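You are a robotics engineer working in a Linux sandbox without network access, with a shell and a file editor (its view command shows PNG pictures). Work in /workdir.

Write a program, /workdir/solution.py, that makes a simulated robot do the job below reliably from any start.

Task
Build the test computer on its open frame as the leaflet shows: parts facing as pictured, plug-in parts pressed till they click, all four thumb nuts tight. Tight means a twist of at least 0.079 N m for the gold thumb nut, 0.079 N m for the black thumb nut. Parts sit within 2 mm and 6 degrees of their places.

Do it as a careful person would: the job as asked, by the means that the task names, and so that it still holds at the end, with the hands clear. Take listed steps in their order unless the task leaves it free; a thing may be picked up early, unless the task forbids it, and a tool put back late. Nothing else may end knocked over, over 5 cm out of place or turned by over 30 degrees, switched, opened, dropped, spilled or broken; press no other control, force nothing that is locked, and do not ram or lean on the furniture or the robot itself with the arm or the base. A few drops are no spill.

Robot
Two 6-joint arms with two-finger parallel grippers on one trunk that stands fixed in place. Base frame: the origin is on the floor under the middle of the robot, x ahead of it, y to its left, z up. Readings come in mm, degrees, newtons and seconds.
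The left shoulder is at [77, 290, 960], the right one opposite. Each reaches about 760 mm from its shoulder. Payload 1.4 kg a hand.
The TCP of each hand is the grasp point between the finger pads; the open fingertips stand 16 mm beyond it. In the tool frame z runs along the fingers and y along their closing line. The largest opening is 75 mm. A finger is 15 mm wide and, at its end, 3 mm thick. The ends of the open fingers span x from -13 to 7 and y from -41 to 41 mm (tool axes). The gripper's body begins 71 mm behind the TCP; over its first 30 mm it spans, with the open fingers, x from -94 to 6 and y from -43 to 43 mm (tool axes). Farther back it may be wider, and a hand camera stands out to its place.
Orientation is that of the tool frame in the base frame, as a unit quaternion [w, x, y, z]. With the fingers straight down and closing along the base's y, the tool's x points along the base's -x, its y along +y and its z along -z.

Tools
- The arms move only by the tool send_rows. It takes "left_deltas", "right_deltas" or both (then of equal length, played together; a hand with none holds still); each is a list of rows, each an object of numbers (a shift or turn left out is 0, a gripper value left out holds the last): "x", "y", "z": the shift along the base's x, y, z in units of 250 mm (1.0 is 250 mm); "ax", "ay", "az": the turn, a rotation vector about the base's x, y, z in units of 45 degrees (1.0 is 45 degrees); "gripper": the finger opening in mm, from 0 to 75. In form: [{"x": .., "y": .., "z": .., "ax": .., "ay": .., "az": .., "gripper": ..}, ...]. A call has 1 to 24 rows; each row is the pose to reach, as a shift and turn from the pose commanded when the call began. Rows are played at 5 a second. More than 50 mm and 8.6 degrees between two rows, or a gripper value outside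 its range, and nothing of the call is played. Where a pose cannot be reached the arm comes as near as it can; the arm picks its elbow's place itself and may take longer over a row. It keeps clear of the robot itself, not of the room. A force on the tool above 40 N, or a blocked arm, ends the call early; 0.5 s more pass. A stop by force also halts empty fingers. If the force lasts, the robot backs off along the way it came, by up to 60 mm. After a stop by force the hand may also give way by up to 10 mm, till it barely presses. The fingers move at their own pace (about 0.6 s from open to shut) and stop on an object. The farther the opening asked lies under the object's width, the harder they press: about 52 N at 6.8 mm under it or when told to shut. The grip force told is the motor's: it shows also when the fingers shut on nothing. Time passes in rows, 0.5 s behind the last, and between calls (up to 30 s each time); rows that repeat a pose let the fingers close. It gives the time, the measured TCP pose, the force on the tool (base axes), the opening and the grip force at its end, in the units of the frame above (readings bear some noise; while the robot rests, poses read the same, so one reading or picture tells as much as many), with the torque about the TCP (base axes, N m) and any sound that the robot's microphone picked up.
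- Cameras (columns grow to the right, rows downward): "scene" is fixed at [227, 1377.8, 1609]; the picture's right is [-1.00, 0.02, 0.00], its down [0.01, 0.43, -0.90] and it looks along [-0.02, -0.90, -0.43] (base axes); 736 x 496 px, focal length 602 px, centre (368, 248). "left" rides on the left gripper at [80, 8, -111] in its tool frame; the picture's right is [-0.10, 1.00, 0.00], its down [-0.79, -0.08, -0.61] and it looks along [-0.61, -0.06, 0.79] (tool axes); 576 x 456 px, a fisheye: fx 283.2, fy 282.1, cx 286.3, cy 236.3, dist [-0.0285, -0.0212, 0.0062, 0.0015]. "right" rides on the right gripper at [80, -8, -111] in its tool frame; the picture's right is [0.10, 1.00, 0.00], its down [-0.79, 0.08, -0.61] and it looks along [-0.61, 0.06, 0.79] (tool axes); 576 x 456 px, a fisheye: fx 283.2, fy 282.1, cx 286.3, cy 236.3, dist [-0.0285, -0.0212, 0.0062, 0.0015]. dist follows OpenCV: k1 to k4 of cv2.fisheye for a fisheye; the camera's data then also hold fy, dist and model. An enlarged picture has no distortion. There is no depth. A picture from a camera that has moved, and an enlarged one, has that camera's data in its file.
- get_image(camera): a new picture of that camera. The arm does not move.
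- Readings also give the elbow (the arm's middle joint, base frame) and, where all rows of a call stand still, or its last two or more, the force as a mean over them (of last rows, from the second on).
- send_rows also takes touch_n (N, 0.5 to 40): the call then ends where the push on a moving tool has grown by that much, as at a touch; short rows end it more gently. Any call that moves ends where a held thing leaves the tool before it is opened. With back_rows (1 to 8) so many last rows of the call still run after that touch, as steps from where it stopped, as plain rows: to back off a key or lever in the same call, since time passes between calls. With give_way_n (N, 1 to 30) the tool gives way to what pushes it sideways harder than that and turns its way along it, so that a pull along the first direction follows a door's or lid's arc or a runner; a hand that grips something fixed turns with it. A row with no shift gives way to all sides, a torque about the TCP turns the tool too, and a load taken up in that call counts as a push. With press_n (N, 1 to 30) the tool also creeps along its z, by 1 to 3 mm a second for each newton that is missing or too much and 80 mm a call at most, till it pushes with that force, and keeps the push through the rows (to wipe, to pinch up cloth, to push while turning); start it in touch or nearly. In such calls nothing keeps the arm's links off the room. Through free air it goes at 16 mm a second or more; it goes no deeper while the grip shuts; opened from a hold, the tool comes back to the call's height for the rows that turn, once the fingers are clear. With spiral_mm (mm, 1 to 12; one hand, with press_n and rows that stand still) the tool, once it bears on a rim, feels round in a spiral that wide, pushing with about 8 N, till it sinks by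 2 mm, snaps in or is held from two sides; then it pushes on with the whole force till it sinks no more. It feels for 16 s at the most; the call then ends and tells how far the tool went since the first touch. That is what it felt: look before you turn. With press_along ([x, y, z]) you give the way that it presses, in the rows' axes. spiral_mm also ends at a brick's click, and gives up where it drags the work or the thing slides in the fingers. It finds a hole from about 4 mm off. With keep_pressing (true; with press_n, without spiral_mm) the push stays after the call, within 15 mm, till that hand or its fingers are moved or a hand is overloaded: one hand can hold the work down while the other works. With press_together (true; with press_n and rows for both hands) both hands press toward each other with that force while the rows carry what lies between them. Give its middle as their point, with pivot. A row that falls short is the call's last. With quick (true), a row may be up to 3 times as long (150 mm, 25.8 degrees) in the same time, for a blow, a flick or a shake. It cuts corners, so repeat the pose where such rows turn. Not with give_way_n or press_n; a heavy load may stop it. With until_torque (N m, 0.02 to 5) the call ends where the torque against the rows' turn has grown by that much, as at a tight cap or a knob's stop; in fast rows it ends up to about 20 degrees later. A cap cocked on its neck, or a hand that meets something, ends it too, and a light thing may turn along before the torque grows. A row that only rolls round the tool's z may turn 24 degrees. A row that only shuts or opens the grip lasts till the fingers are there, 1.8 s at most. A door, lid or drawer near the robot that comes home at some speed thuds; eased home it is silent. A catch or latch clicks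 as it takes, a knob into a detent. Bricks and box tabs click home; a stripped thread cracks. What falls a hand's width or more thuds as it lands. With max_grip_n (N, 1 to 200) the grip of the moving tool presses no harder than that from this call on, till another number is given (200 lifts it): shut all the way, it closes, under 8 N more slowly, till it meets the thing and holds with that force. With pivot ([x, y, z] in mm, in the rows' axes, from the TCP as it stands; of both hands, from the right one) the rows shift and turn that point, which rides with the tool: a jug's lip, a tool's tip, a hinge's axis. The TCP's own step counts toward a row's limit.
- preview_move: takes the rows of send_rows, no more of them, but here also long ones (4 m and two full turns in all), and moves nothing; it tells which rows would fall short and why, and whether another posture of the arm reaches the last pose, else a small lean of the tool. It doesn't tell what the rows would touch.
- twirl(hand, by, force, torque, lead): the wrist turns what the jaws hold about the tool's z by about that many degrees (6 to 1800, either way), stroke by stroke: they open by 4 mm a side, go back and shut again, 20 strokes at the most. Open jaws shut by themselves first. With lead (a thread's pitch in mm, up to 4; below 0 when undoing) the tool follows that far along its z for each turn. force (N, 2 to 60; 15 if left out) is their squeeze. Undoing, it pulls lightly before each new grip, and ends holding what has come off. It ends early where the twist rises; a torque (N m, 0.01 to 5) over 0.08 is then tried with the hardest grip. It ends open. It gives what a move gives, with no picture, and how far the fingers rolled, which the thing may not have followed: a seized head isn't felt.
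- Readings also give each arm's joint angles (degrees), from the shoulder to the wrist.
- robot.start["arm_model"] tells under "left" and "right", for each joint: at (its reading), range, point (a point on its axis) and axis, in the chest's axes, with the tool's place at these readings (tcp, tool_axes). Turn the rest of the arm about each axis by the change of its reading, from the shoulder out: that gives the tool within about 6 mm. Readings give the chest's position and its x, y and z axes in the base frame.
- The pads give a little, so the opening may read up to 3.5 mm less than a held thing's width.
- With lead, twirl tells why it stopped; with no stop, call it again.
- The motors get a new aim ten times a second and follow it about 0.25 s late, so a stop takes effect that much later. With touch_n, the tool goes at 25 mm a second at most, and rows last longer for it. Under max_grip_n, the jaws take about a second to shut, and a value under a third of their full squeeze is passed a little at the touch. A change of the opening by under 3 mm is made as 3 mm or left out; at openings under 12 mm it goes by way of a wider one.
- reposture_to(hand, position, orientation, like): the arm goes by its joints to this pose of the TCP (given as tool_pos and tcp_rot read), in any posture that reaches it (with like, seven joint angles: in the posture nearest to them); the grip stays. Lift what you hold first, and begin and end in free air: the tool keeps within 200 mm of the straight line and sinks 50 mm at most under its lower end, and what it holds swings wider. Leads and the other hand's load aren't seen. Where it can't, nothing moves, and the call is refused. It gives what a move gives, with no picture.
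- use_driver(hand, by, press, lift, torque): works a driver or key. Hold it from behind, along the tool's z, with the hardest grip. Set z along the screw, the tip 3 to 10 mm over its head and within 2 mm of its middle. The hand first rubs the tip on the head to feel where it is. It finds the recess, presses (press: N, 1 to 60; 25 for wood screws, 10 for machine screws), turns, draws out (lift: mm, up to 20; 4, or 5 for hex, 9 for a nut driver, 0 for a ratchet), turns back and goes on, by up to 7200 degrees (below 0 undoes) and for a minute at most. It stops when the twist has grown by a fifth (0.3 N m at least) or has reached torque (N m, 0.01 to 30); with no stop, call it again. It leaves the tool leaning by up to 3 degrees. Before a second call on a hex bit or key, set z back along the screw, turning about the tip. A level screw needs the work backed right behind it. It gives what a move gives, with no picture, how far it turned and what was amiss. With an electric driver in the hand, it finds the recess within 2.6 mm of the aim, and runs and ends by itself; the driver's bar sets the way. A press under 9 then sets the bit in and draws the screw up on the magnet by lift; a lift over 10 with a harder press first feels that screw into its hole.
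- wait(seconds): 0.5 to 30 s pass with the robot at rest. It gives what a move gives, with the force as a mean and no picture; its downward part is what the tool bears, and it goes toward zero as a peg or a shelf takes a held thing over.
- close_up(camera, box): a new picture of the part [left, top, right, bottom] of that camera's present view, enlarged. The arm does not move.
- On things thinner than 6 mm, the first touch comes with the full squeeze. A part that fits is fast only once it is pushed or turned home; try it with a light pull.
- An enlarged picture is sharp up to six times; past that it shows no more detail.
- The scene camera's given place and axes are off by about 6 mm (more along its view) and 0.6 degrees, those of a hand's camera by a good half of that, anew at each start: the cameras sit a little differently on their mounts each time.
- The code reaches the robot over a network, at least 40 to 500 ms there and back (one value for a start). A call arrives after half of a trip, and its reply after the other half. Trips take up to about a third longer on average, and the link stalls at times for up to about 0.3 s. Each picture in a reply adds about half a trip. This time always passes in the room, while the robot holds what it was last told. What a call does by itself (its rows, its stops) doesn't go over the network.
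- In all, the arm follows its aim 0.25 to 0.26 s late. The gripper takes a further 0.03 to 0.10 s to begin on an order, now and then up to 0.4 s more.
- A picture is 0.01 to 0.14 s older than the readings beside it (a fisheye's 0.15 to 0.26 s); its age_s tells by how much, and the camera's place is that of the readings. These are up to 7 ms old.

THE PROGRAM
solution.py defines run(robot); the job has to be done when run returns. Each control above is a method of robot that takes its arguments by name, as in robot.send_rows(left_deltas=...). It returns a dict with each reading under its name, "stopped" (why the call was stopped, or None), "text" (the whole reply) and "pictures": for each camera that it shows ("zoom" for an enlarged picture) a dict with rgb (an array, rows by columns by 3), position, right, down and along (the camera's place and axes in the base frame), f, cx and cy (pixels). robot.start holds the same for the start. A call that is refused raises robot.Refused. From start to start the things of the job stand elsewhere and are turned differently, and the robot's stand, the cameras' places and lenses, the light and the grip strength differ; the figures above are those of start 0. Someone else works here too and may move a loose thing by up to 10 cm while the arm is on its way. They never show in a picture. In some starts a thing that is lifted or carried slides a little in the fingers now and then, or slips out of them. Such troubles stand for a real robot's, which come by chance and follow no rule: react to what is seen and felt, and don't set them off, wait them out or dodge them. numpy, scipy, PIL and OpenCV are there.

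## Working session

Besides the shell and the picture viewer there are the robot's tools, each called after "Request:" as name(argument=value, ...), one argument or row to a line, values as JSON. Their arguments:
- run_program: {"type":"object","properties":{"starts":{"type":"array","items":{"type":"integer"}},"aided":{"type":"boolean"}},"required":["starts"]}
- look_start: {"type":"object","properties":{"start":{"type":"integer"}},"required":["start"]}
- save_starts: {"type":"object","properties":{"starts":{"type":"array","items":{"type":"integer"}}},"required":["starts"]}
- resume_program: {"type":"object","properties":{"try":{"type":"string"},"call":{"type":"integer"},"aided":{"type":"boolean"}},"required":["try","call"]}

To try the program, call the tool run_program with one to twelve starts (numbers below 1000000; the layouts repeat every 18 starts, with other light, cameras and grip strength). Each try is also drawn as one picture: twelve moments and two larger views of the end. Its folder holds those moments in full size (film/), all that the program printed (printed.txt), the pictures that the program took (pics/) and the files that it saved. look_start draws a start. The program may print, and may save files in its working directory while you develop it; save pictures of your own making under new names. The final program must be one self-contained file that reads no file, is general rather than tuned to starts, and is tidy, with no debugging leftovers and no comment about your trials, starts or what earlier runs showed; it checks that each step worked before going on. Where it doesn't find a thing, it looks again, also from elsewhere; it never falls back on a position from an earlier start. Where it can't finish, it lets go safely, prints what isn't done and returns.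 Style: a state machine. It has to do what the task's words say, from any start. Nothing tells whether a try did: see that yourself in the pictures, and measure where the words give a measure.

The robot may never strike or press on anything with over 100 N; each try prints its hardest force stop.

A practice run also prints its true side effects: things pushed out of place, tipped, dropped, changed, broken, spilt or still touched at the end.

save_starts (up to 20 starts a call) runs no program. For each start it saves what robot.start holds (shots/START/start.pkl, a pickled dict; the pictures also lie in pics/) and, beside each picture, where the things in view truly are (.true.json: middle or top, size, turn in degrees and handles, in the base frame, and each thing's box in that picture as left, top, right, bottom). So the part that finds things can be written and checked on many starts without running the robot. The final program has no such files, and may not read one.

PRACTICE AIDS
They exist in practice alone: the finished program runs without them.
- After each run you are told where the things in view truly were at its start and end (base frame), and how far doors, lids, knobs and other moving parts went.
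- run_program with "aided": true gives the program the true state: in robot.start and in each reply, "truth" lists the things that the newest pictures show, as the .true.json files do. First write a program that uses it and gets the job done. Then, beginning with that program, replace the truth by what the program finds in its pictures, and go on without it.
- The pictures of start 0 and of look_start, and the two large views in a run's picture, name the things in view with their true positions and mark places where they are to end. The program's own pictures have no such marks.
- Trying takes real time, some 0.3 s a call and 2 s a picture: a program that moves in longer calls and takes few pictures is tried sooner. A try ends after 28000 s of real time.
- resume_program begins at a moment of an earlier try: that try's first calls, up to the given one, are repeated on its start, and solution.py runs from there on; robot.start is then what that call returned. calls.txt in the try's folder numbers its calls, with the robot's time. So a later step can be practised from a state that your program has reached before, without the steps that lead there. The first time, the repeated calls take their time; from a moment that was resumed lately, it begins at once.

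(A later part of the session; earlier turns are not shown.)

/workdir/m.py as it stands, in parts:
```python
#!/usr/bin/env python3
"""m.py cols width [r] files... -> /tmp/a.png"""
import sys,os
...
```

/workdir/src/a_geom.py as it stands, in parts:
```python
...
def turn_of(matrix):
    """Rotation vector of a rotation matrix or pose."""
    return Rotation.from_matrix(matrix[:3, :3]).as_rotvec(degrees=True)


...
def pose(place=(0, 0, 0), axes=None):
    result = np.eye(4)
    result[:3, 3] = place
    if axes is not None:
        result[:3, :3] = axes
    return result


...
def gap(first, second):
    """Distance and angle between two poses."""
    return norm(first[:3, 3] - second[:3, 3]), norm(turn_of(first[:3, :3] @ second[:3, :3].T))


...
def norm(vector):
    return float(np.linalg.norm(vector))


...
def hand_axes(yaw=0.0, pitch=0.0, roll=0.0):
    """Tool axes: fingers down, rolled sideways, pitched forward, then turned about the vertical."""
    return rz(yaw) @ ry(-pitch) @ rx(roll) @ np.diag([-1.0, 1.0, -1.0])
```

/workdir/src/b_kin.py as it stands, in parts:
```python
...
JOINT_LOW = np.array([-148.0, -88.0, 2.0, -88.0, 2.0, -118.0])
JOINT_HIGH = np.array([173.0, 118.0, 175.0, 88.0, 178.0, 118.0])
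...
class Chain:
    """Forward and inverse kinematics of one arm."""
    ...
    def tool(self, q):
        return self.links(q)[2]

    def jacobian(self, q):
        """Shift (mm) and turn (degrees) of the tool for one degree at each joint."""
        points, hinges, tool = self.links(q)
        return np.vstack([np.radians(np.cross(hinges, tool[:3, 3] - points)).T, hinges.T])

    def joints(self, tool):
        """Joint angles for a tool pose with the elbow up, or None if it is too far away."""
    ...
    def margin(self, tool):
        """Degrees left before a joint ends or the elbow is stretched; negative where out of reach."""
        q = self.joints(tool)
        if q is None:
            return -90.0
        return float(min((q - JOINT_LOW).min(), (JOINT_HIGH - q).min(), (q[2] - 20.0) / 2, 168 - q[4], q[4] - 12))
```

```bash
cd /workdir; cat > dev/raw.py <<'E'
import pickle, time
class RawArm:
    def __init__(s,robot,side):
        s.robot=robot; s.side=side; s.c=Chain(side); s.take(robot.start)
        s.aim=s.c.joints(pose(s.T[:3,3],hand_axes())); s.log=[]
    def take(s,r):
        s.r=r; w=r[s.side+'_tcp_rot']
        s.T=pose(r[s.side+'_tool_pos'],Rotation.from_quat(list(w[1:])+[w[0]]).as_matrix())
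        s.q=s.c.joints(s.T)
    def go(s,q,grip=None,nmin=1,**kw):
        q0=s.aim.copy(); n=nmin
        while True:
            f=np.linspace(0,1,n+1); f=f*f*(3-2*f)
            P=[s.c.tool(q0+(q-q0)*x) for x in f]
            g=np.array([gap(a,b) for a,b in zip(P,P[1:])]).max(0)
            if g[0]<46 and g[1]<8: break
            n+=1
        for i in range(0,n,24):
            B=P[i]; rows=[dict(zip(('x','y','z','ax','ay','az'),map(float,np.r_[(T[:3,3]-B[:3,3])/250,turn_of(T[:3,:3]@B[:3,:3].T)/45]))) for T in P[i+1:i+25]]
            if grip is not None: rows[0]['gripper']=grip
            s.take(s.robot.send_rows(**{s.side+'_deltas':rows},**kw))
            if s.r['stopped'] or 'out of reach' in s.r['text']: print('!!',s.r['stopped'],[l for l in s.r['text'].split('\n') if 'reach' in l])
        s.aim=q.copy(); s.log.append((q.copy(),s.q.copy(),n,s.r[s.side+'_ft_force']))
def fish(pic,P):
    v=np.atleast_2d(P)-pic['position']; c=v@np.array([pic['right'],pic['down'],pic['along']]).T
    r=np.hypot(c[:,0],c[:,1]); th=np.arctan2(r,c[:,2]); k=pic['dist']
    d=th*(1+k[0]*th**2+k[1]*th**4+k[2]*th**6+k[3]*th**8)
    return np.c_[pic['cx']+pic['f']*d*c[:,0]/r,pic['cy']+pic['fy']*d*c[:,1]/r]
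def view_pose(side,target,dist,yaw,pitch,roll=0,off=22):
    R=hand_axes(yaw,pitch,roll)
    cam=np.array([80,8 if side=='left' else -8,-111.])
    d=np.array([-np.sin(np.radians(off)),0,np.cos(np.radians(off))])
    return pose(np.array(target)-R@(cam+d*dist),R)
LOG=[]
def shoot(A,tag,target=None,half=None):
    robot=A.robot
    pic=robot.get_image(camera=A.side)['pictures'][A.side]
    e=dict(tag=tag,side=A.side,pic=pic,read={k:v for k,v in A.r.items() if k.startswith(A.side)},zoom=[],q=A.q.copy(),aim=A.aim.copy(),T=A.T.copy(),n=len(A.log))
    if target is not None:
        for t in np.atleast_2d(target):
            u,v=fish(pic,t)[0]; h=half*283/np.linalg.norm(t-pic['position'])
            b=[max(0,u-h),max(0,v-h),min(576,u+h),min(456,v+h)]
            try: e['zoom'].append(robot.close_up(camera=A.side,box=[float(x) for x in b])['pictures']['zoom'])
            except robot.Refused as x: print(x)
    LOG.append(e)
def visit(A,tag,target,dist,yaw,pitch,roll=0,half=60,zooms=None,zmin=865):
    T=view_pose(A.side,target,dist,yaw,pitch,roll)
    if A.c.margin(T)<3 or T[2,3]<zmin: print('skip',tag,yaw,pitch,T[:3,3].round()); return
    A.go(A.c.joints(T)); shoot(A,tag,target if zooms is None else zooms,half)
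E
cat src/a_geom.py src/b_kin.py dev/raw.py > solution.py; cat >> solution.py <<'E'
def run(robot):
    rng=np.random.default_rng(1)
    L=RawArm(robot,'left'); R=RawArm(robot,'right')
    th={t['name']:t for t in robot.start['truth']['things']} if isinstance(robot.start['truth'],dict) else {t['name']:t for t in robot.start['truth']}
    B=np.array(th['bare mainboard']['centre'])
    def park(A): A.go(A.c.joints(pose((250,450*A.c.mirror,950),hand_axes())))
    park(L); park(R)
    for A in (L,R):
        k=0
        while k<30:
            y=rng.uniform(-60,420) if A is L else rng.uniform(-400,120)
            T=pose((rng.uniform(330,600),y,rng.uniform(850 if A is L and y>100 else 910,960)),hand_axes(rng.uniform(-90,90),rng.uniform(-5,35),rng.uniform(-15,15)))
            if A.c.margin(T)<5: continue
            k+=1
            A.go(A.c.joints(T)); shoot(A,'cal')
            for sc in (2,0.5,1,0.3,4):
                A.go(np.clip(A.aim+rng.normal(0,sc/2,6),JOINT_LOW+2,JOINT_HIGH-2),nmin=2)
            if k%5==0: shoot(A,'cal2')
        park(A)
    pickle.dump((robot.start,LOG),open('log.pkl','wb')); pickle.dump((L.log,R.log),open('fr.pkl','wb'))
E
```

```text
(no output)
```

Request:
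run_program(
  starts=[0,15],
  aided=true,
)

```text
start 0: the program ran to its end; ended at 532 s after 441 calls; force stops 0; side effects: none; picture: runs/013_start0/film.png
truly, at the start (base frame, mm): open test frame middle [518.0, 145.0, 756.0], turned -87.0 degrees; bare mainboard middle [565.0, 395.0, 776.0], turned -90.0 degrees; desktop processor middle [410.0, 455.0, 758.0], turned -95.0 degrees; contact frame middle [436.0, 363.0, 757.0], turned -90.0 degrees; gold thumb nut middle [363.0, 226.0, 747.0], turned -22.0 degrees; black thumb nut middle [397.0, -7.0, 747.0], turned 172.0 degrees; purple memory module middle [399.0, -110.0, 760.0], turned -90.0 degrees; gold thumb nut middle [361.0, -50.0, 747.0], turned 178.0 degrees; black thumb nut middle [647.0, 142.0, 747.0], turned -165.0 degrees; purple memory module middle [440.0, -110.0, 760.0], turned -90.0 degrees; chipset heat sink middle [366.0, 99.0, 749.0], turned 111.0 degrees; start button module middle [358.0, 32.0, 748.0], turned 87.0 degrees; plug-in power module middle [420.0, -227.0, 763.0], turned -90.0 degrees; tower cooler middle [720.0, -120.0, 767.0], turned 80.0 degrees; cooler fan middle [432.0, -299.0, 755.0], turned -7.0 degrees; slim graphics card middle [565.0, -230.0, 783.0], turned -90.0 degrees
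truly, at the end (base frame, mm): open test frame middle [518.0, 145.0, 756.0], turned -87.0 degrees; bare mainboard middle [565.0, 395.0, 776.0], turned -90.0 degrees; desktop processor middle [410.0, 455.0, 758.0], turned -95.0 degrees; contact frame middle [436.0, 363.0, 757.0], turned -90.0 degrees; gold thumb nut middle [363.0, 226.0, 747.0], turned -22.0 degrees; black thumb nut middle [397.0, -7.0, 747.0], turned 172.0 degrees; purple memory module middle [399.0, -110.0, 760.0], turned -90.0 degrees; gold thumb nut middle [361.0, -50.0, 747.0], turned 178.0 degrees; black thumb nut middle [647.0, 142.0, 747.0], turned -165.0 degrees; purple memory module middle [440.0, -110.0, 760.0], turned -90.0 degrees; chipset heat sink middle [366.0, 99.0, 749.0], turned 111.0 degrees; start button module middle [358.0, 32.0, 748.0], turned 87.0 degrees; plug-in power module middle [420.0, -227.0, 763.0], turned -90.0 degrees; tower cooler middle [720.0, -120.0, 767.0], turned 80.0 degrees; cooler fan middle [432.0, -299.0, 755.0], turned -7.0 degrees; slim graphics card middle [565.0, -230.0, 783.0], turned -90.0 degrees

start 15: the program ran to its end; ended at 601 s after 441 calls; force stops 0; side effects: none; picture: runs/013_start15/film.png
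truly, at the start (base frame, mm): open test frame middle [565.0, 42.0, 756.0], turned -83.0 degrees; bare mainboard middle [565.0, 295.0, 776.0], turned -90.0 degrees; desktop processor middle [415.0, 355.0, 758.0], turned -90.0 degrees; contact frame middle [415.0, 260.0, 759.0], turned -90.0 degrees; gold thumb nut middle [390.0, 88.0, 747.0], turned 122.0 degrees; black thumb nut middle [410.0, 138.0, 747.0], turned 46.0 degrees; purple memory module middle [399.0, -210.0, 760.0], turned -90.0 degrees; gold thumb nut middle [350.0, 191.0, 747.0], turned 159.0 degrees; black thumb nut middle [555.0, -111.0, 747.0], turned -166.0 degrees; purple memory module middle [440.0, -210.0, 760.0], turned -90.0 degrees; chipset heat sink middle [406.0, 24.0, 749.0], turned 64.0 degrees; start button module middle [680.0, -193.0, 748.0], turned 33.0 degrees; plug-in power module middle [420.0, -327.0, 763.0], turned -90.0 degrees; tower cooler middle [599.0, -180.0, 797.0], turned -90.0 degrees; cooler fan middle [791.0, -180.0, 752.0], turned -145.0 degrees; slim graphics card middle [565.0, -330.0, 783.0], turned -90.0 degrees
truly, at the end (base frame, mm): open test frame middle [565.0, 42.0, 756.0], turned -83.0 degrees; bare mainboard middle [565.0, 295.0, 776.0], turned -90.0 degrees; desktop processor middle [415.0, 355.0, 758.0], turned -90.0 degrees; contact frame middle [415.0, 260.0, 759.0], turned -90.0 degrees; gold thumb nut middle [390.0, 88.0, 747.0], turned 122.0 degrees; black thumb nut middle [410.0, 138.0, 747.0], turned 46.0 degrees; purple memory module middle [399.0, -210.0, 760.0], turned -90.0 degrees; gold thumb nut middle [350.0, 191.0, 747.0], turned 159.0 degrees; black thumb nut middle [555.0, -111.0, 747.0], turned -166.0 degrees; purple memory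 module middle [440.0, -210.0, 760.0], turned -90.0 degrees; chipset heat sink middle [406.0, 24.0, 749.0], turned 64.0 degrees; plug-in power module middle [420.0, -327.0, 763.0], turned -90.0 degrees; tower cooler middle [599.0, -180.0, 797.0], turned -90.0 degrees; cooler fan middle [791.0, -180.0, 752.0], turned -145.0 degrees; slim graphics card middle [565.0, -330.0, 783.0], turned -90.0 degrees; test drive middle [545.0, -273.0, 794.0], turned -90.0 degrees
```

```bash
cd /workdir; ls runs | tail -3; tail -1 runs/01[34]*/calls.txt; ls -l --time-style=full-iso runs/01[34]*/{solution.py,fr.pkl}
```

```text
012_start15
013_start0
013_start15
-rw-r--r-- 1 agent agent 70025 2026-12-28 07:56:19.134163193 +0000 runs/013_start0/fr.pkl
-rw-r--r-- 1 agent agent  9748 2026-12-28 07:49:13.254973925 +0000 runs/013_start0/solution.py
-rw-r--r-- 1 agent agent 70025 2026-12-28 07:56:57.838161454 +0000 runs/013_start15/fr.pkl
-rw-r--r-- 1 agent agent  9748 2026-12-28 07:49:13.479056817 +0000 runs/013_start15/solution.pytail: option used in invalid context -- 1
```

```bash
cd /workdir; cat > /tmp/t.py <<'E'
import pickle,numpy as np
import matplotlib; matplotlib.use('Agg'); import matplotlib.pyplot as P
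f,a=P.subplots(4,6,figsize=(18,10))
r=0
for s in ('0','15'):
  for log in pickle.load(open(f'runs/013_start{s}/fr.pkl','rb')):
    A=np.array([l[0] for l in log]);Q=np.array([l[1] for l in log])
    for j in range(6):
        x=A[1:,j]-Q[:-1,j]; y=Q[1:,j]-A[1:,j]
        a[r,j].plot(np.arcsinh(x*2)/2,y,'.',ms=3); a[r,j].set_ylim(-1.8,1.8); a[r,j].grid()
    r+=1
P.tight_layout(); P.savefig('/tmp/a.png',dpi=80)
E
python3 /tmp/t.py 2>&1 | tail -1; python3 -c "import torch" ; python3 -c "import numba"; which gcc g++; pip list 2>/dev/null | head -40
```

```text
ModuleNotFoundError: No module named 'matplotlib'Traceback (most recent call last):
  File "<string>", line 1, in <module>
    import torch
ModuleNotFoundError: No module named 'torch'
Traceback (most recent call last):
  File "<string>", line 1, in <module>
    import numba
ModuleNotFoundError: No module named 'numba'
which: no gcc in (/usr/local/sbin:/usr/local/bin:/usr/sbin:/usr/bin:/sbin:/bin)
which: no g++ in (/usr/local/sbin:/usr/local/bin:/usr/sbin:/usr/bin:/sbin:/bin)
```

```bash
cd /workdir; cat > /tmp/t.py <<'E'
import pickle,numpy as np
np.set_printoptions(linewidth=200,suppress=True,precision=2)
edges=[-200,-6,-2,-1.2,-0.7,-0.35,0,0.35,0.7,1.2,2,6,200]
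print(edges)
for s in ('0','15'):
  for log in pickle.load(open(f'runs/013_start{s}/fr.pkl','rb')):
    A=np.array([l[0] for l in log]);Q=np.array([l[1] for l in log])
    for j in range(6):
        x=A[1:,j]-Q[:-1,j]; y=Q[1:,j]-A[1:,j]; o=''
        for a,b in zip(edges,edges[1:]):
            m=(x>a)&(x<=b); o+=' %5.2f~%.2f'%(y[m].mean(),y[m].std()) if m.sum()>2 else ' '*11
        print(s,j,o)
E
python3 /tmp/t.py
```

```text
[-200, -6, -2, -1.2, -0.7, -0.35, 0, 0.35, 0.7, 1.2, 2, 6, 200]
0 0  -0.00~0.11  0.05~0.10  0.11~0.12  0.07~0.11  0.07~0.16  0.01~0.11 -0.19~0.12 -0.31~0.15 -0.41~0.11 -0.46~0.21 -0.42~0.15 -0.42~0.13
0 1   0.75~0.39  0.78~0.47  1.11~0.30  0.76~0.25  0.37~0.24  0.21~0.15 -0.12~0.14 -0.43~0.25 -0.79~0.31 -1.04~0.33 -1.27~0.27 -0.69~0.56
0 2   0.72~0.89  0.96~0.59  1.00~0.47  0.72~0.48  0.19~0.44  0.15~0.47 -0.00~0.47 -0.52~0.18 -0.49~0.70 -0.87~0.56            -0.49~0.57
0 3   0.55~0.64  0.58~0.45  0.84~0.61  0.76~0.49  0.55~0.49  0.18~0.47 -0.12~0.45 -0.51~0.59 -0.55~0.45 -0.58~0.49 -0.65~0.64 -0.53~0.77
0 4  -0.16~0.30 -0.09~0.49  0.35~0.52  0.12~0.37  0.00~0.40 -0.08~0.24 -0.23~0.17 -0.54~0.20 -0.85~0.18 -0.86~0.19 -0.84~0.35 -0.78~0.24
0 5  -0.11~0.22 -0.00~0.19 -0.14~0.18 -0.04~0.14 -0.18~0.11 -0.10~0.17 -0.24~0.13 -0.43~0.13 -0.63~0.20 -0.57~0.15 -0.65~0.10 -0.70~0.12
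0 0  -0.00~0.24  0.28~0.22  0.17~0.29  0.15~0.26  0.07~0.18  0.03~0.14 -0.13~0.14 -0.30~0.10 -0.46~0.20 -0.36~0.23 -0.42~0.22 -0.41~0.21
0 1   0.50~0.41  0.78~0.54  1.00~0.43  0.60~0.39  0.46~0.19  0.16~0.13 -0.13~0.21 -0.48~0.16 -0.83~0.28 -0.99~0.45 -1.20~0.22 -0.79~0.52
0 2   0.79~0.86  0.94~0.56  1.02~0.52  0.94~0.35  0.59~0.39  0.17~0.47 -0.14~0.43 -0.34~0.52 -0.61~0.50 -0.58~0.78 -0.37~0.63 -0.04~0.58
0 3   0.02~0.67  0.20~0.85  0.35~0.69  0.39~0.74  0.28~0.60  0.07~0.49 -0.54~0.49 -0.37~0.52 -0.84~0.42 -1.09~0.45 -0.66~0.71 -0.69~0.81
0 4  -0.30~0.48  0.03~0.57  0.46~0.68  0.48~0.45  0.26~0.32  0.08~0.25 -0.31~0.19 -0.49~0.18 -0.85~0.17 -1.05~0.33 -0.78~0.38 -0.71~0.49
0 5  -0.01~0.15  0.17~0.21  0.10~0.25  0.06~0.12  0.12~0.23  0.04~0.18 -0.18~0.13 -0.40~0.11 -0.53~0.22 -0.63~0.15 -0.55~0.25 -0.43~0.26
15 0   0.32~0.10  0.34~0.08  0.30~0.13  0.35~0.19  0.25~0.09  0.14~0.10 -0.02~0.07 -0.12~0.14 -0.07~0.14  0.04~0.11 -0.05~0.17 -0.09~0.18
15 1   0.34~0.33  0.45~0.56  0.76~0.28  0.67~0.29  0.31~0.22  0.15~0.12 -0.15~0.12 -0.43~0.22 -0.74~0.36 -0.68~0.40 -0.60~0.35 -0.61~0.54
15 2   0.48~0.94  1.15~0.70  0.92~0.37  0.92~0.46  0.51~0.22  0.11~0.41 -0.12~0.39 -0.30~0.50 -0.71~0.29 -0.63~0.33 -0.39~0.69  0.06~0.48
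15 3  -0.12~0.60  0.35~0.65  0.98~0.24  0.54~0.53  0.55~0.45  0.03~0.40 -0.08~0.51 -0.48~0.15 -0.77~0.34 -0.90~0.46 -0.72~0.69 -0.20~0.71
15 4   0.70~0.29  0.70~0.21  0.70~0.27  0.72~0.24  0.45~0.18  0.25~0.13  0.05~0.12 -0.17~0.23  0.11~0.25  0.05~0.23  0.25~0.06  0.18~0.28
15 5   0.82~0.20  0.76~0.14  0.75~0.19  0.71~0.10  0.54~0.12  0.36~0.15  0.23~0.16                        0.15~0.22  0.06~0.17  0.24~0.17
15 0   0.37~0.28  0.30~0.28  0.32~0.17  0.39~0.23  0.29~0.17  0.11~0.16 -0.06~0.15 -0.21~0.19 -0.12~0.25 -0.22~0.23 -0.08~0.20 -0.15~0.19
15 1   1.00~0.31  1.09~0.23  1.18~0.24  0.85~0.22  0.54~0.16  0.20~0.14  0.08~0.23 -0.15~0.27 -0.15~0.51 -0.37~0.52            -0.11~0.37
15 2  -0.27~0.69 -0.31~0.44  0.03~0.16  0.23~0.35  0.20~0.32 -0.03~0.35 -0.28~0.21 -0.59~0.22 -0.90~0.29 -1.10~0.45 -1.00~0.33 -0.85~0.42
15 3   0.94~0.62  0.99~0.54  1.00~0.46  0.84~0.24  0.54~0.34  0.42~0.39  0.11~0.40  0.37~0.43  0.07~0.53  0.18~0.45  0.43~0.67  0.16~0.49
15 4   0.38~0.51  0.17~0.40  0.29~0.60  0.64~0.40  0.38~0.26  0.13~0.26 -0.13~0.21 -0.36~0.30 -0.53~0.45 -0.70~0.40 -0.84~0.23 -0.49~0.51
15 5   0.44~0.28  0.41~0.26  0.38~0.26  0.47~0.18  0.25~0.22  0.08~0.15 -0.14~0.15 -0.36~0.17 -0.48~0.12 -0.51~0.37 -0.41~0.18 -0.49~0.28
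```

```bash
cd /workdir; cat > /tmp/t.py <<'E'
import pickle
exec(open('src/a_geom.py').read()+open('src/b_kin.py').read())
from scipy.optimize import least_squares
np.set_printoptions(linewidth=200,suppress=True,precision=2)
for s in ('0','15'):
  for side,log in zip(('left','right'),pickle.load(open(f'runs/013_start{s}/fr.pkl','rb'))):
    c=Chain(side)
    A=np.array([l[0] for l in log]);Q=np.array([l[1] for l in log]); N=np.array([l[2] for l in log])
    J=np.array([c.jacobian(q) for q in A]); Ji=np.linalg.inv(J)
    ok=(N[1:]<=3)&(A[1:,2]>45)
    def res(p):
        a=A+Ji@p[:6]
        pred=np.clip(Q[:-1],a[1:]-p[6:12],a[1:]+p[6:12])
        return (Q[1:]-pred)
    r=least_squares(lambda p:res(p)[ok].ravel(),np.r_[np.zeros(6),np.ones(6)*.4],loss='soft_l1',f_scale=.2)
    e=res(r.x); ec=np.einsum('nij,nj->ni',J[1:],e)
    big=(N[1:]>3)&(A[1:,2]>45)
    print(s,side,r.x,'\n   joint rms',e[ok].std(0),'cart',ec[ok].std(0),'big',ec[big].std(0))
    mv=np.abs(Q[1:]-Q[:-1]); a=A+Ji@r.x[:6]; x=a[1:]-Q[:-1]
    if s=='0':
      for j in range(6):
        o=''
        for lo,hi in [(0,.2),(.2,.4),(.4,.6),(.6,.8),(.8,1.1),(1.1,1.5),(1.5,2.5),(2.5,6)]:
            m=ok&(abs(x[:,j])>lo)&(abs(x[:,j])<=hi); y=(np.sign(x[:,j])*(Q[1:,j]-Q[:-1,j]))[m]; l=(np.sign(x[:,j])*(a[1:,j]-Q[1:,j]))[m]
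            o+=' | %5.2f %5.2f~%.2f'%(y.mean(),l.mean(),l.std()) if m.sum()>2 else ' |'+' '*17
        print(j,o)
E
python3 /tmp/t.py
```

```text
0 left [-0.21  0.11  0.77 -0.29  0.   -0.34  0.2   1.04  0.87  0.64  0.5   0.27] 
   joint rms [0.13 0.28 0.44 0.45 0.24 0.17] cart [1.65 0.94 1.96 0.24 0.45 0.19] big [1.98 1.42 1.42 0.32 0.52 0.24]
0  |  0.04  0.06~0.11 |  0.14  0.15~0.11 |  0.29  0.19~0.15 |  0.39  0.29~0.13 |  0.76  0.19~0.09 |  1.07  0.19~0.13 |  1.72  0.31~0.15 |  2.87  0.21~0.12
1  |  0.01  0.09~0.11 |  0.06  0.21~0.09 |  0.10  0.42~0.18 |  0.11  0.58~0.15 |  0.16  0.79~0.26 |  0.35  0.92~0.33 |  0.64  1.23~0.29 |  2.45  1.04~0.43
2  | -0.00  0.10~0.37 |  0.07  0.24~0.30 |  0.20  0.29~0.26 |  0.21  0.49~0.42 |  0.24  0.75~0.47 |  0.57  0.73~0.61 |  1.02  0.92~0.39 |  3.23  1.12~0.55
3  |  0.01  0.09~0.45 |  0.09  0.21~0.31 |  0.05  0.46~0.33 |  0.21  0.49~0.50 |  0.39  0.53~0.47 |  0.70  0.56~0.44 |  1.31  0.47~0.48 |  2.53  0.73~0.54
4  |  0.03  0.07~0.12 |  0.04  0.26~0.19 |  0.13  0.38~0.17 |  0.35  0.37~0.34 |  0.46  0.49~0.30 |  0.81  0.51~0.25 |  1.15  0.62~0.29 |  2.77  0.54~0.30
5  |  0.03  0.07~0.12 |  0.12  0.16~0.14 |  0.26  0.24~0.21 |  0.33  0.34~0.20 |  0.69  0.29~0.10 |  1.06  0.26~0.21 |  1.56  0.27~0.12 |  3.52  0.34~0.19
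0 right [ 0.06 -0.2   0.43  0.36 -0.13  0.15  0.26  0.97  0.79  0.74  0.65  0.33] 
   joint rms [0.17 0.3  0.47 0.52 0.3  0.18] cart [1.71 1.23 2.09 0.32 0.53 0.18] big [2.28 1.67 1.49 0.57 0.71 0.19]
0  |  0.04  0.06~0.14 |  0.10  0.18~0.10 |  0.23  0.26~0.12 |  0.45  0.26~0.20 |  0.66  0.27~0.20 |  1.14  0.16~0.23 |  1.64  0.33~0.26 |  2.93  0.42~0.17
1  | -0.03  0.11~0.15 |  0.05  0.27~0.15 |  0.12  0.37~0.19 |  0.09  0.57~0.14 |  0.14  0.81~0.21 |  0.39  0.89~0.36 |  0.90  1.03~0.49 |  2.21  1.01~0.56
2  |  0.07  0.03~0.42 |  0.11  0.20~0.42 | -0.15  0.63~0.28 |  0.13  0.56~0.33 |  0.28  0.65~0.50 |  0.43  0.80~0.50 |  1.41  0.58~0.61 |  2.69  0.46~0.61
3  | -0.01  0.10~0.50 |  0.15  0.17~0.46 |  0.19  0.32~0.40 |  0.17  0.53~0.45 |  0.25  0.67~0.48 |  0.67  0.58~0.66 |  1.22  0.65~0.54 |  3.05  0.28~0.72
4  |  0.04  0.06~0.12 |  0.06  0.26~0.21 |  0.06  0.44~0.15 |  0.13  0.56~0.17 |  0.33  0.61~0.26 |  0.55  0.71~0.40 |  1.33  0.64~0.47 |  3.10  0.38~0.53
5  |  0.05  0.05~0.12 |  0.05  0.23~0.17 |  0.21  0.30~0.20 |  0.44  0.26~0.18 |  0.43  0.48~0.20 |  0.96  0.32~0.13 |  1.56  0.40~0.22 |  3.08  0.41~0.23
15 left [-0.22  0.3   0.06  0.24 -0.06  0.53  0.2   0.58  0.86  0.7   0.33  0.23] 
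   joint rms [0.12 0.27 0.41 0.42 0.2  0.17] cart [1.37 0.87 1.77 0.24 0.41 0.18] big [2.07 1.3  2.47 0.32 0.62 0.16]
15 right [-0.67  0.8  -0.77 -0.01  0.59  0.14  0.22  0.71  0.62  0.43  0.56  0.43] 
   joint rms [0.17 0.24 0.34 0.4  0.33 0.19] cart [1.12 1.11 1.51 0.38 0.33 0.18] big [1.47 1.1  1.97 0.44 0.48 0.23]
```

```bash
cd /workdir; cat > /tmp/t.py <<'E'
import pickle,glob,numpy as np
m,log=pickle.load(open(glob.glob('runs/011*/**/log.pkl',recursive=True)[0],'rb'))
print('   ',' '.join('%4.1f'%l[1] for l in log[:26]))
for b in (0,1,2,3,7):
    L=log[b*26:(b+1)*26]; print('cmd',L[0][0])
    for j in (1,2,3):
        print(j,':',' '.join('%4.1f'%(np.array(l[3])[[0,1,3,4,5,6]][j]-l[2][j]) for l in L))
E
python3 /tmp/t.py
```

```text
     3.0  3.1  3.2  3.3  3.4  3.6  3.8  3.6  3.4  3.2  3.0  2.8  2.6  2.4  2.2  2.0  1.8  1.6  1.4  1.2  1.1  1.0  0.9 -2.0  0.0  0.0
cmd 0
1 : -1.0 -1.0 -1.0 -1.0 -1.0 -0.9 -0.9 -0.9 -0.9 -0.9 -0.7 -0.7 -0.7 -0.7 -0.7 -0.7 -0.7 -0.7 -0.7 -0.7 -0.6 -0.4 -0.4 -0.5 -0.3 -0.3
2 :  1.7  2.2  1.8  1.8  1.7  1.0  0.9  1.0  1.0  1.1  0.6  0.6  0.6  0.6  0.6  0.7  0.6  0.6  0.7  0.6  0.4  0.2  0.2  0.4  0.6  0.6
3 : -1.3 -1.4 -1.2 -1.2 -1.2 -0.6 -0.6 -0.6 -0.6 -0.6 -0.4 -0.5 -0.5 -0.5 -0.4 -0.4 -0.4 -0.4 -0.4 -0.3 -0.2 -0.2 -0.3 -0.4 -0.6 -0.6
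cmd 1
1 : -0.9 -0.9 -1.0 -1.0 -1.1 -1.3 -1.1 -0.8 -0.6 -0.4 -0.2 -0.1  0.1  0.2  0.4  0.6  0.1  0.3  0.4  0.3  0.4  0.4  0.5  0.8 -1.1 -1.1
2 :  0.7  0.8  0.9  0.8  1.1  1.4  1.1  0.8  1.1  0.7  0.9  1.3  1.3  0.4 -0.3  0.2  1.4  1.1  0.5  1.0  1.1  0.8  0.7  0.7  1.3  1.3
3 : -0.8 -0.9 -0.6 -0.5 -0.8 -1.1 -0.6 -0.6 -0.6 -0.3 -0.6 -1.0 -0.8 -0.4  0.1 -0.4 -1.1 -0.7 -0.3 -0.9 -0.7 -0.5 -0.3 -0.6 -1.0 -1.0
cmd 2
1 : -0.8 -0.7 -0.8 -0.7 -0.7 -0.8 -0.7 -0.7 -0.7 -0.7 -0.5 -0.5 -0.5 -0.5 -0.5 -0.5 -0.5 -0.5 -0.4 -0.5 -0.4 -0.5 -0.4 -0.7 -0.5 -0.6
2 :  0.9  1.0  0.9  0.8  1.0  0.8  0.5  0.7  0.8  0.7  0.2  0.4  0.5  0.7  0.7  0.8  0.7  0.9  0.9  0.6  0.7  0.4  0.9  0.5  1.3  1.3
3 : -1.0 -0.9 -0.7 -0.7 -0.7 -0.5 -0.7 -0.7 -0.5 -0.5 -0.3 -0.3 -0.4 -0.3 -0.3 -0.3 -0.6 -0.4 -0.7 -0.5 -0.5 -0.2 -0.5 -0.5 -0.9 -0.9
cmd 3
1 : -0.5 -0.5 -0.5 -0.5 -0.5 -0.4 -0.5 -0.4 -0.3 -0.4 -0.3 -0.3 -0.3 -0.3 -0.1 -0.2 -0.1 -0.1 -0.1 -0.1 -0.1 -0.1 -0.1 -0.1 -0.1 -0.1
2 :  1.5  1.5  0.5  0.4  0.4  0.9  0.7 -0.0  0.3  0.1 -0.1  0.1  0.1  0.1 -0.1 -0.0  0.5  0.5  0.5  0.1 -0.0  0.1  0.3  0.4  0.1  0.1
3 : -1.3 -1.4 -0.3 -0.5 -0.6 -0.9 -0.5  0.0 -0.3 -0.1  0.2 -0.1  0.0  0.2 -0.2  0.1 -0.5 -0.3 -0.1  0.0  0.0  0.1 -0.4  0.0 -0.2 -0.2
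cmd 1
1 : -0.5 -0.0 -0.1 -0.2 -0.3 -0.5 -0.2 -0.0  0.1  0.3  0.5  0.7  0.9  0.9  1.1  1.0  1.1  0.8  0.9  1.0  1.1  1.2  0.5  0.8 -0.4 -0.4
2 : -0.1 -0.2 -0.2 -0.2 -0.2 -0.0 -0.0 -0.0 -0.1 -0.1 -0.0 -0.0 -0.0 -0.0 -0.1 -0.1 -0.1 -0.1 -0.1 -0.1 -0.2 -0.2 -0.0 -0.1 -0.1 -0.1
3 : -0.1  0.3  0.3  0.3  0.2 -0.2  0.0  0.1  0.1  0.1 -0.1 -0.1  0.1  0.1  0.1  0.2  0.3  0.2  0.4  0.4  0.5  0.5  0.0  0.2  0.1  0.1
```

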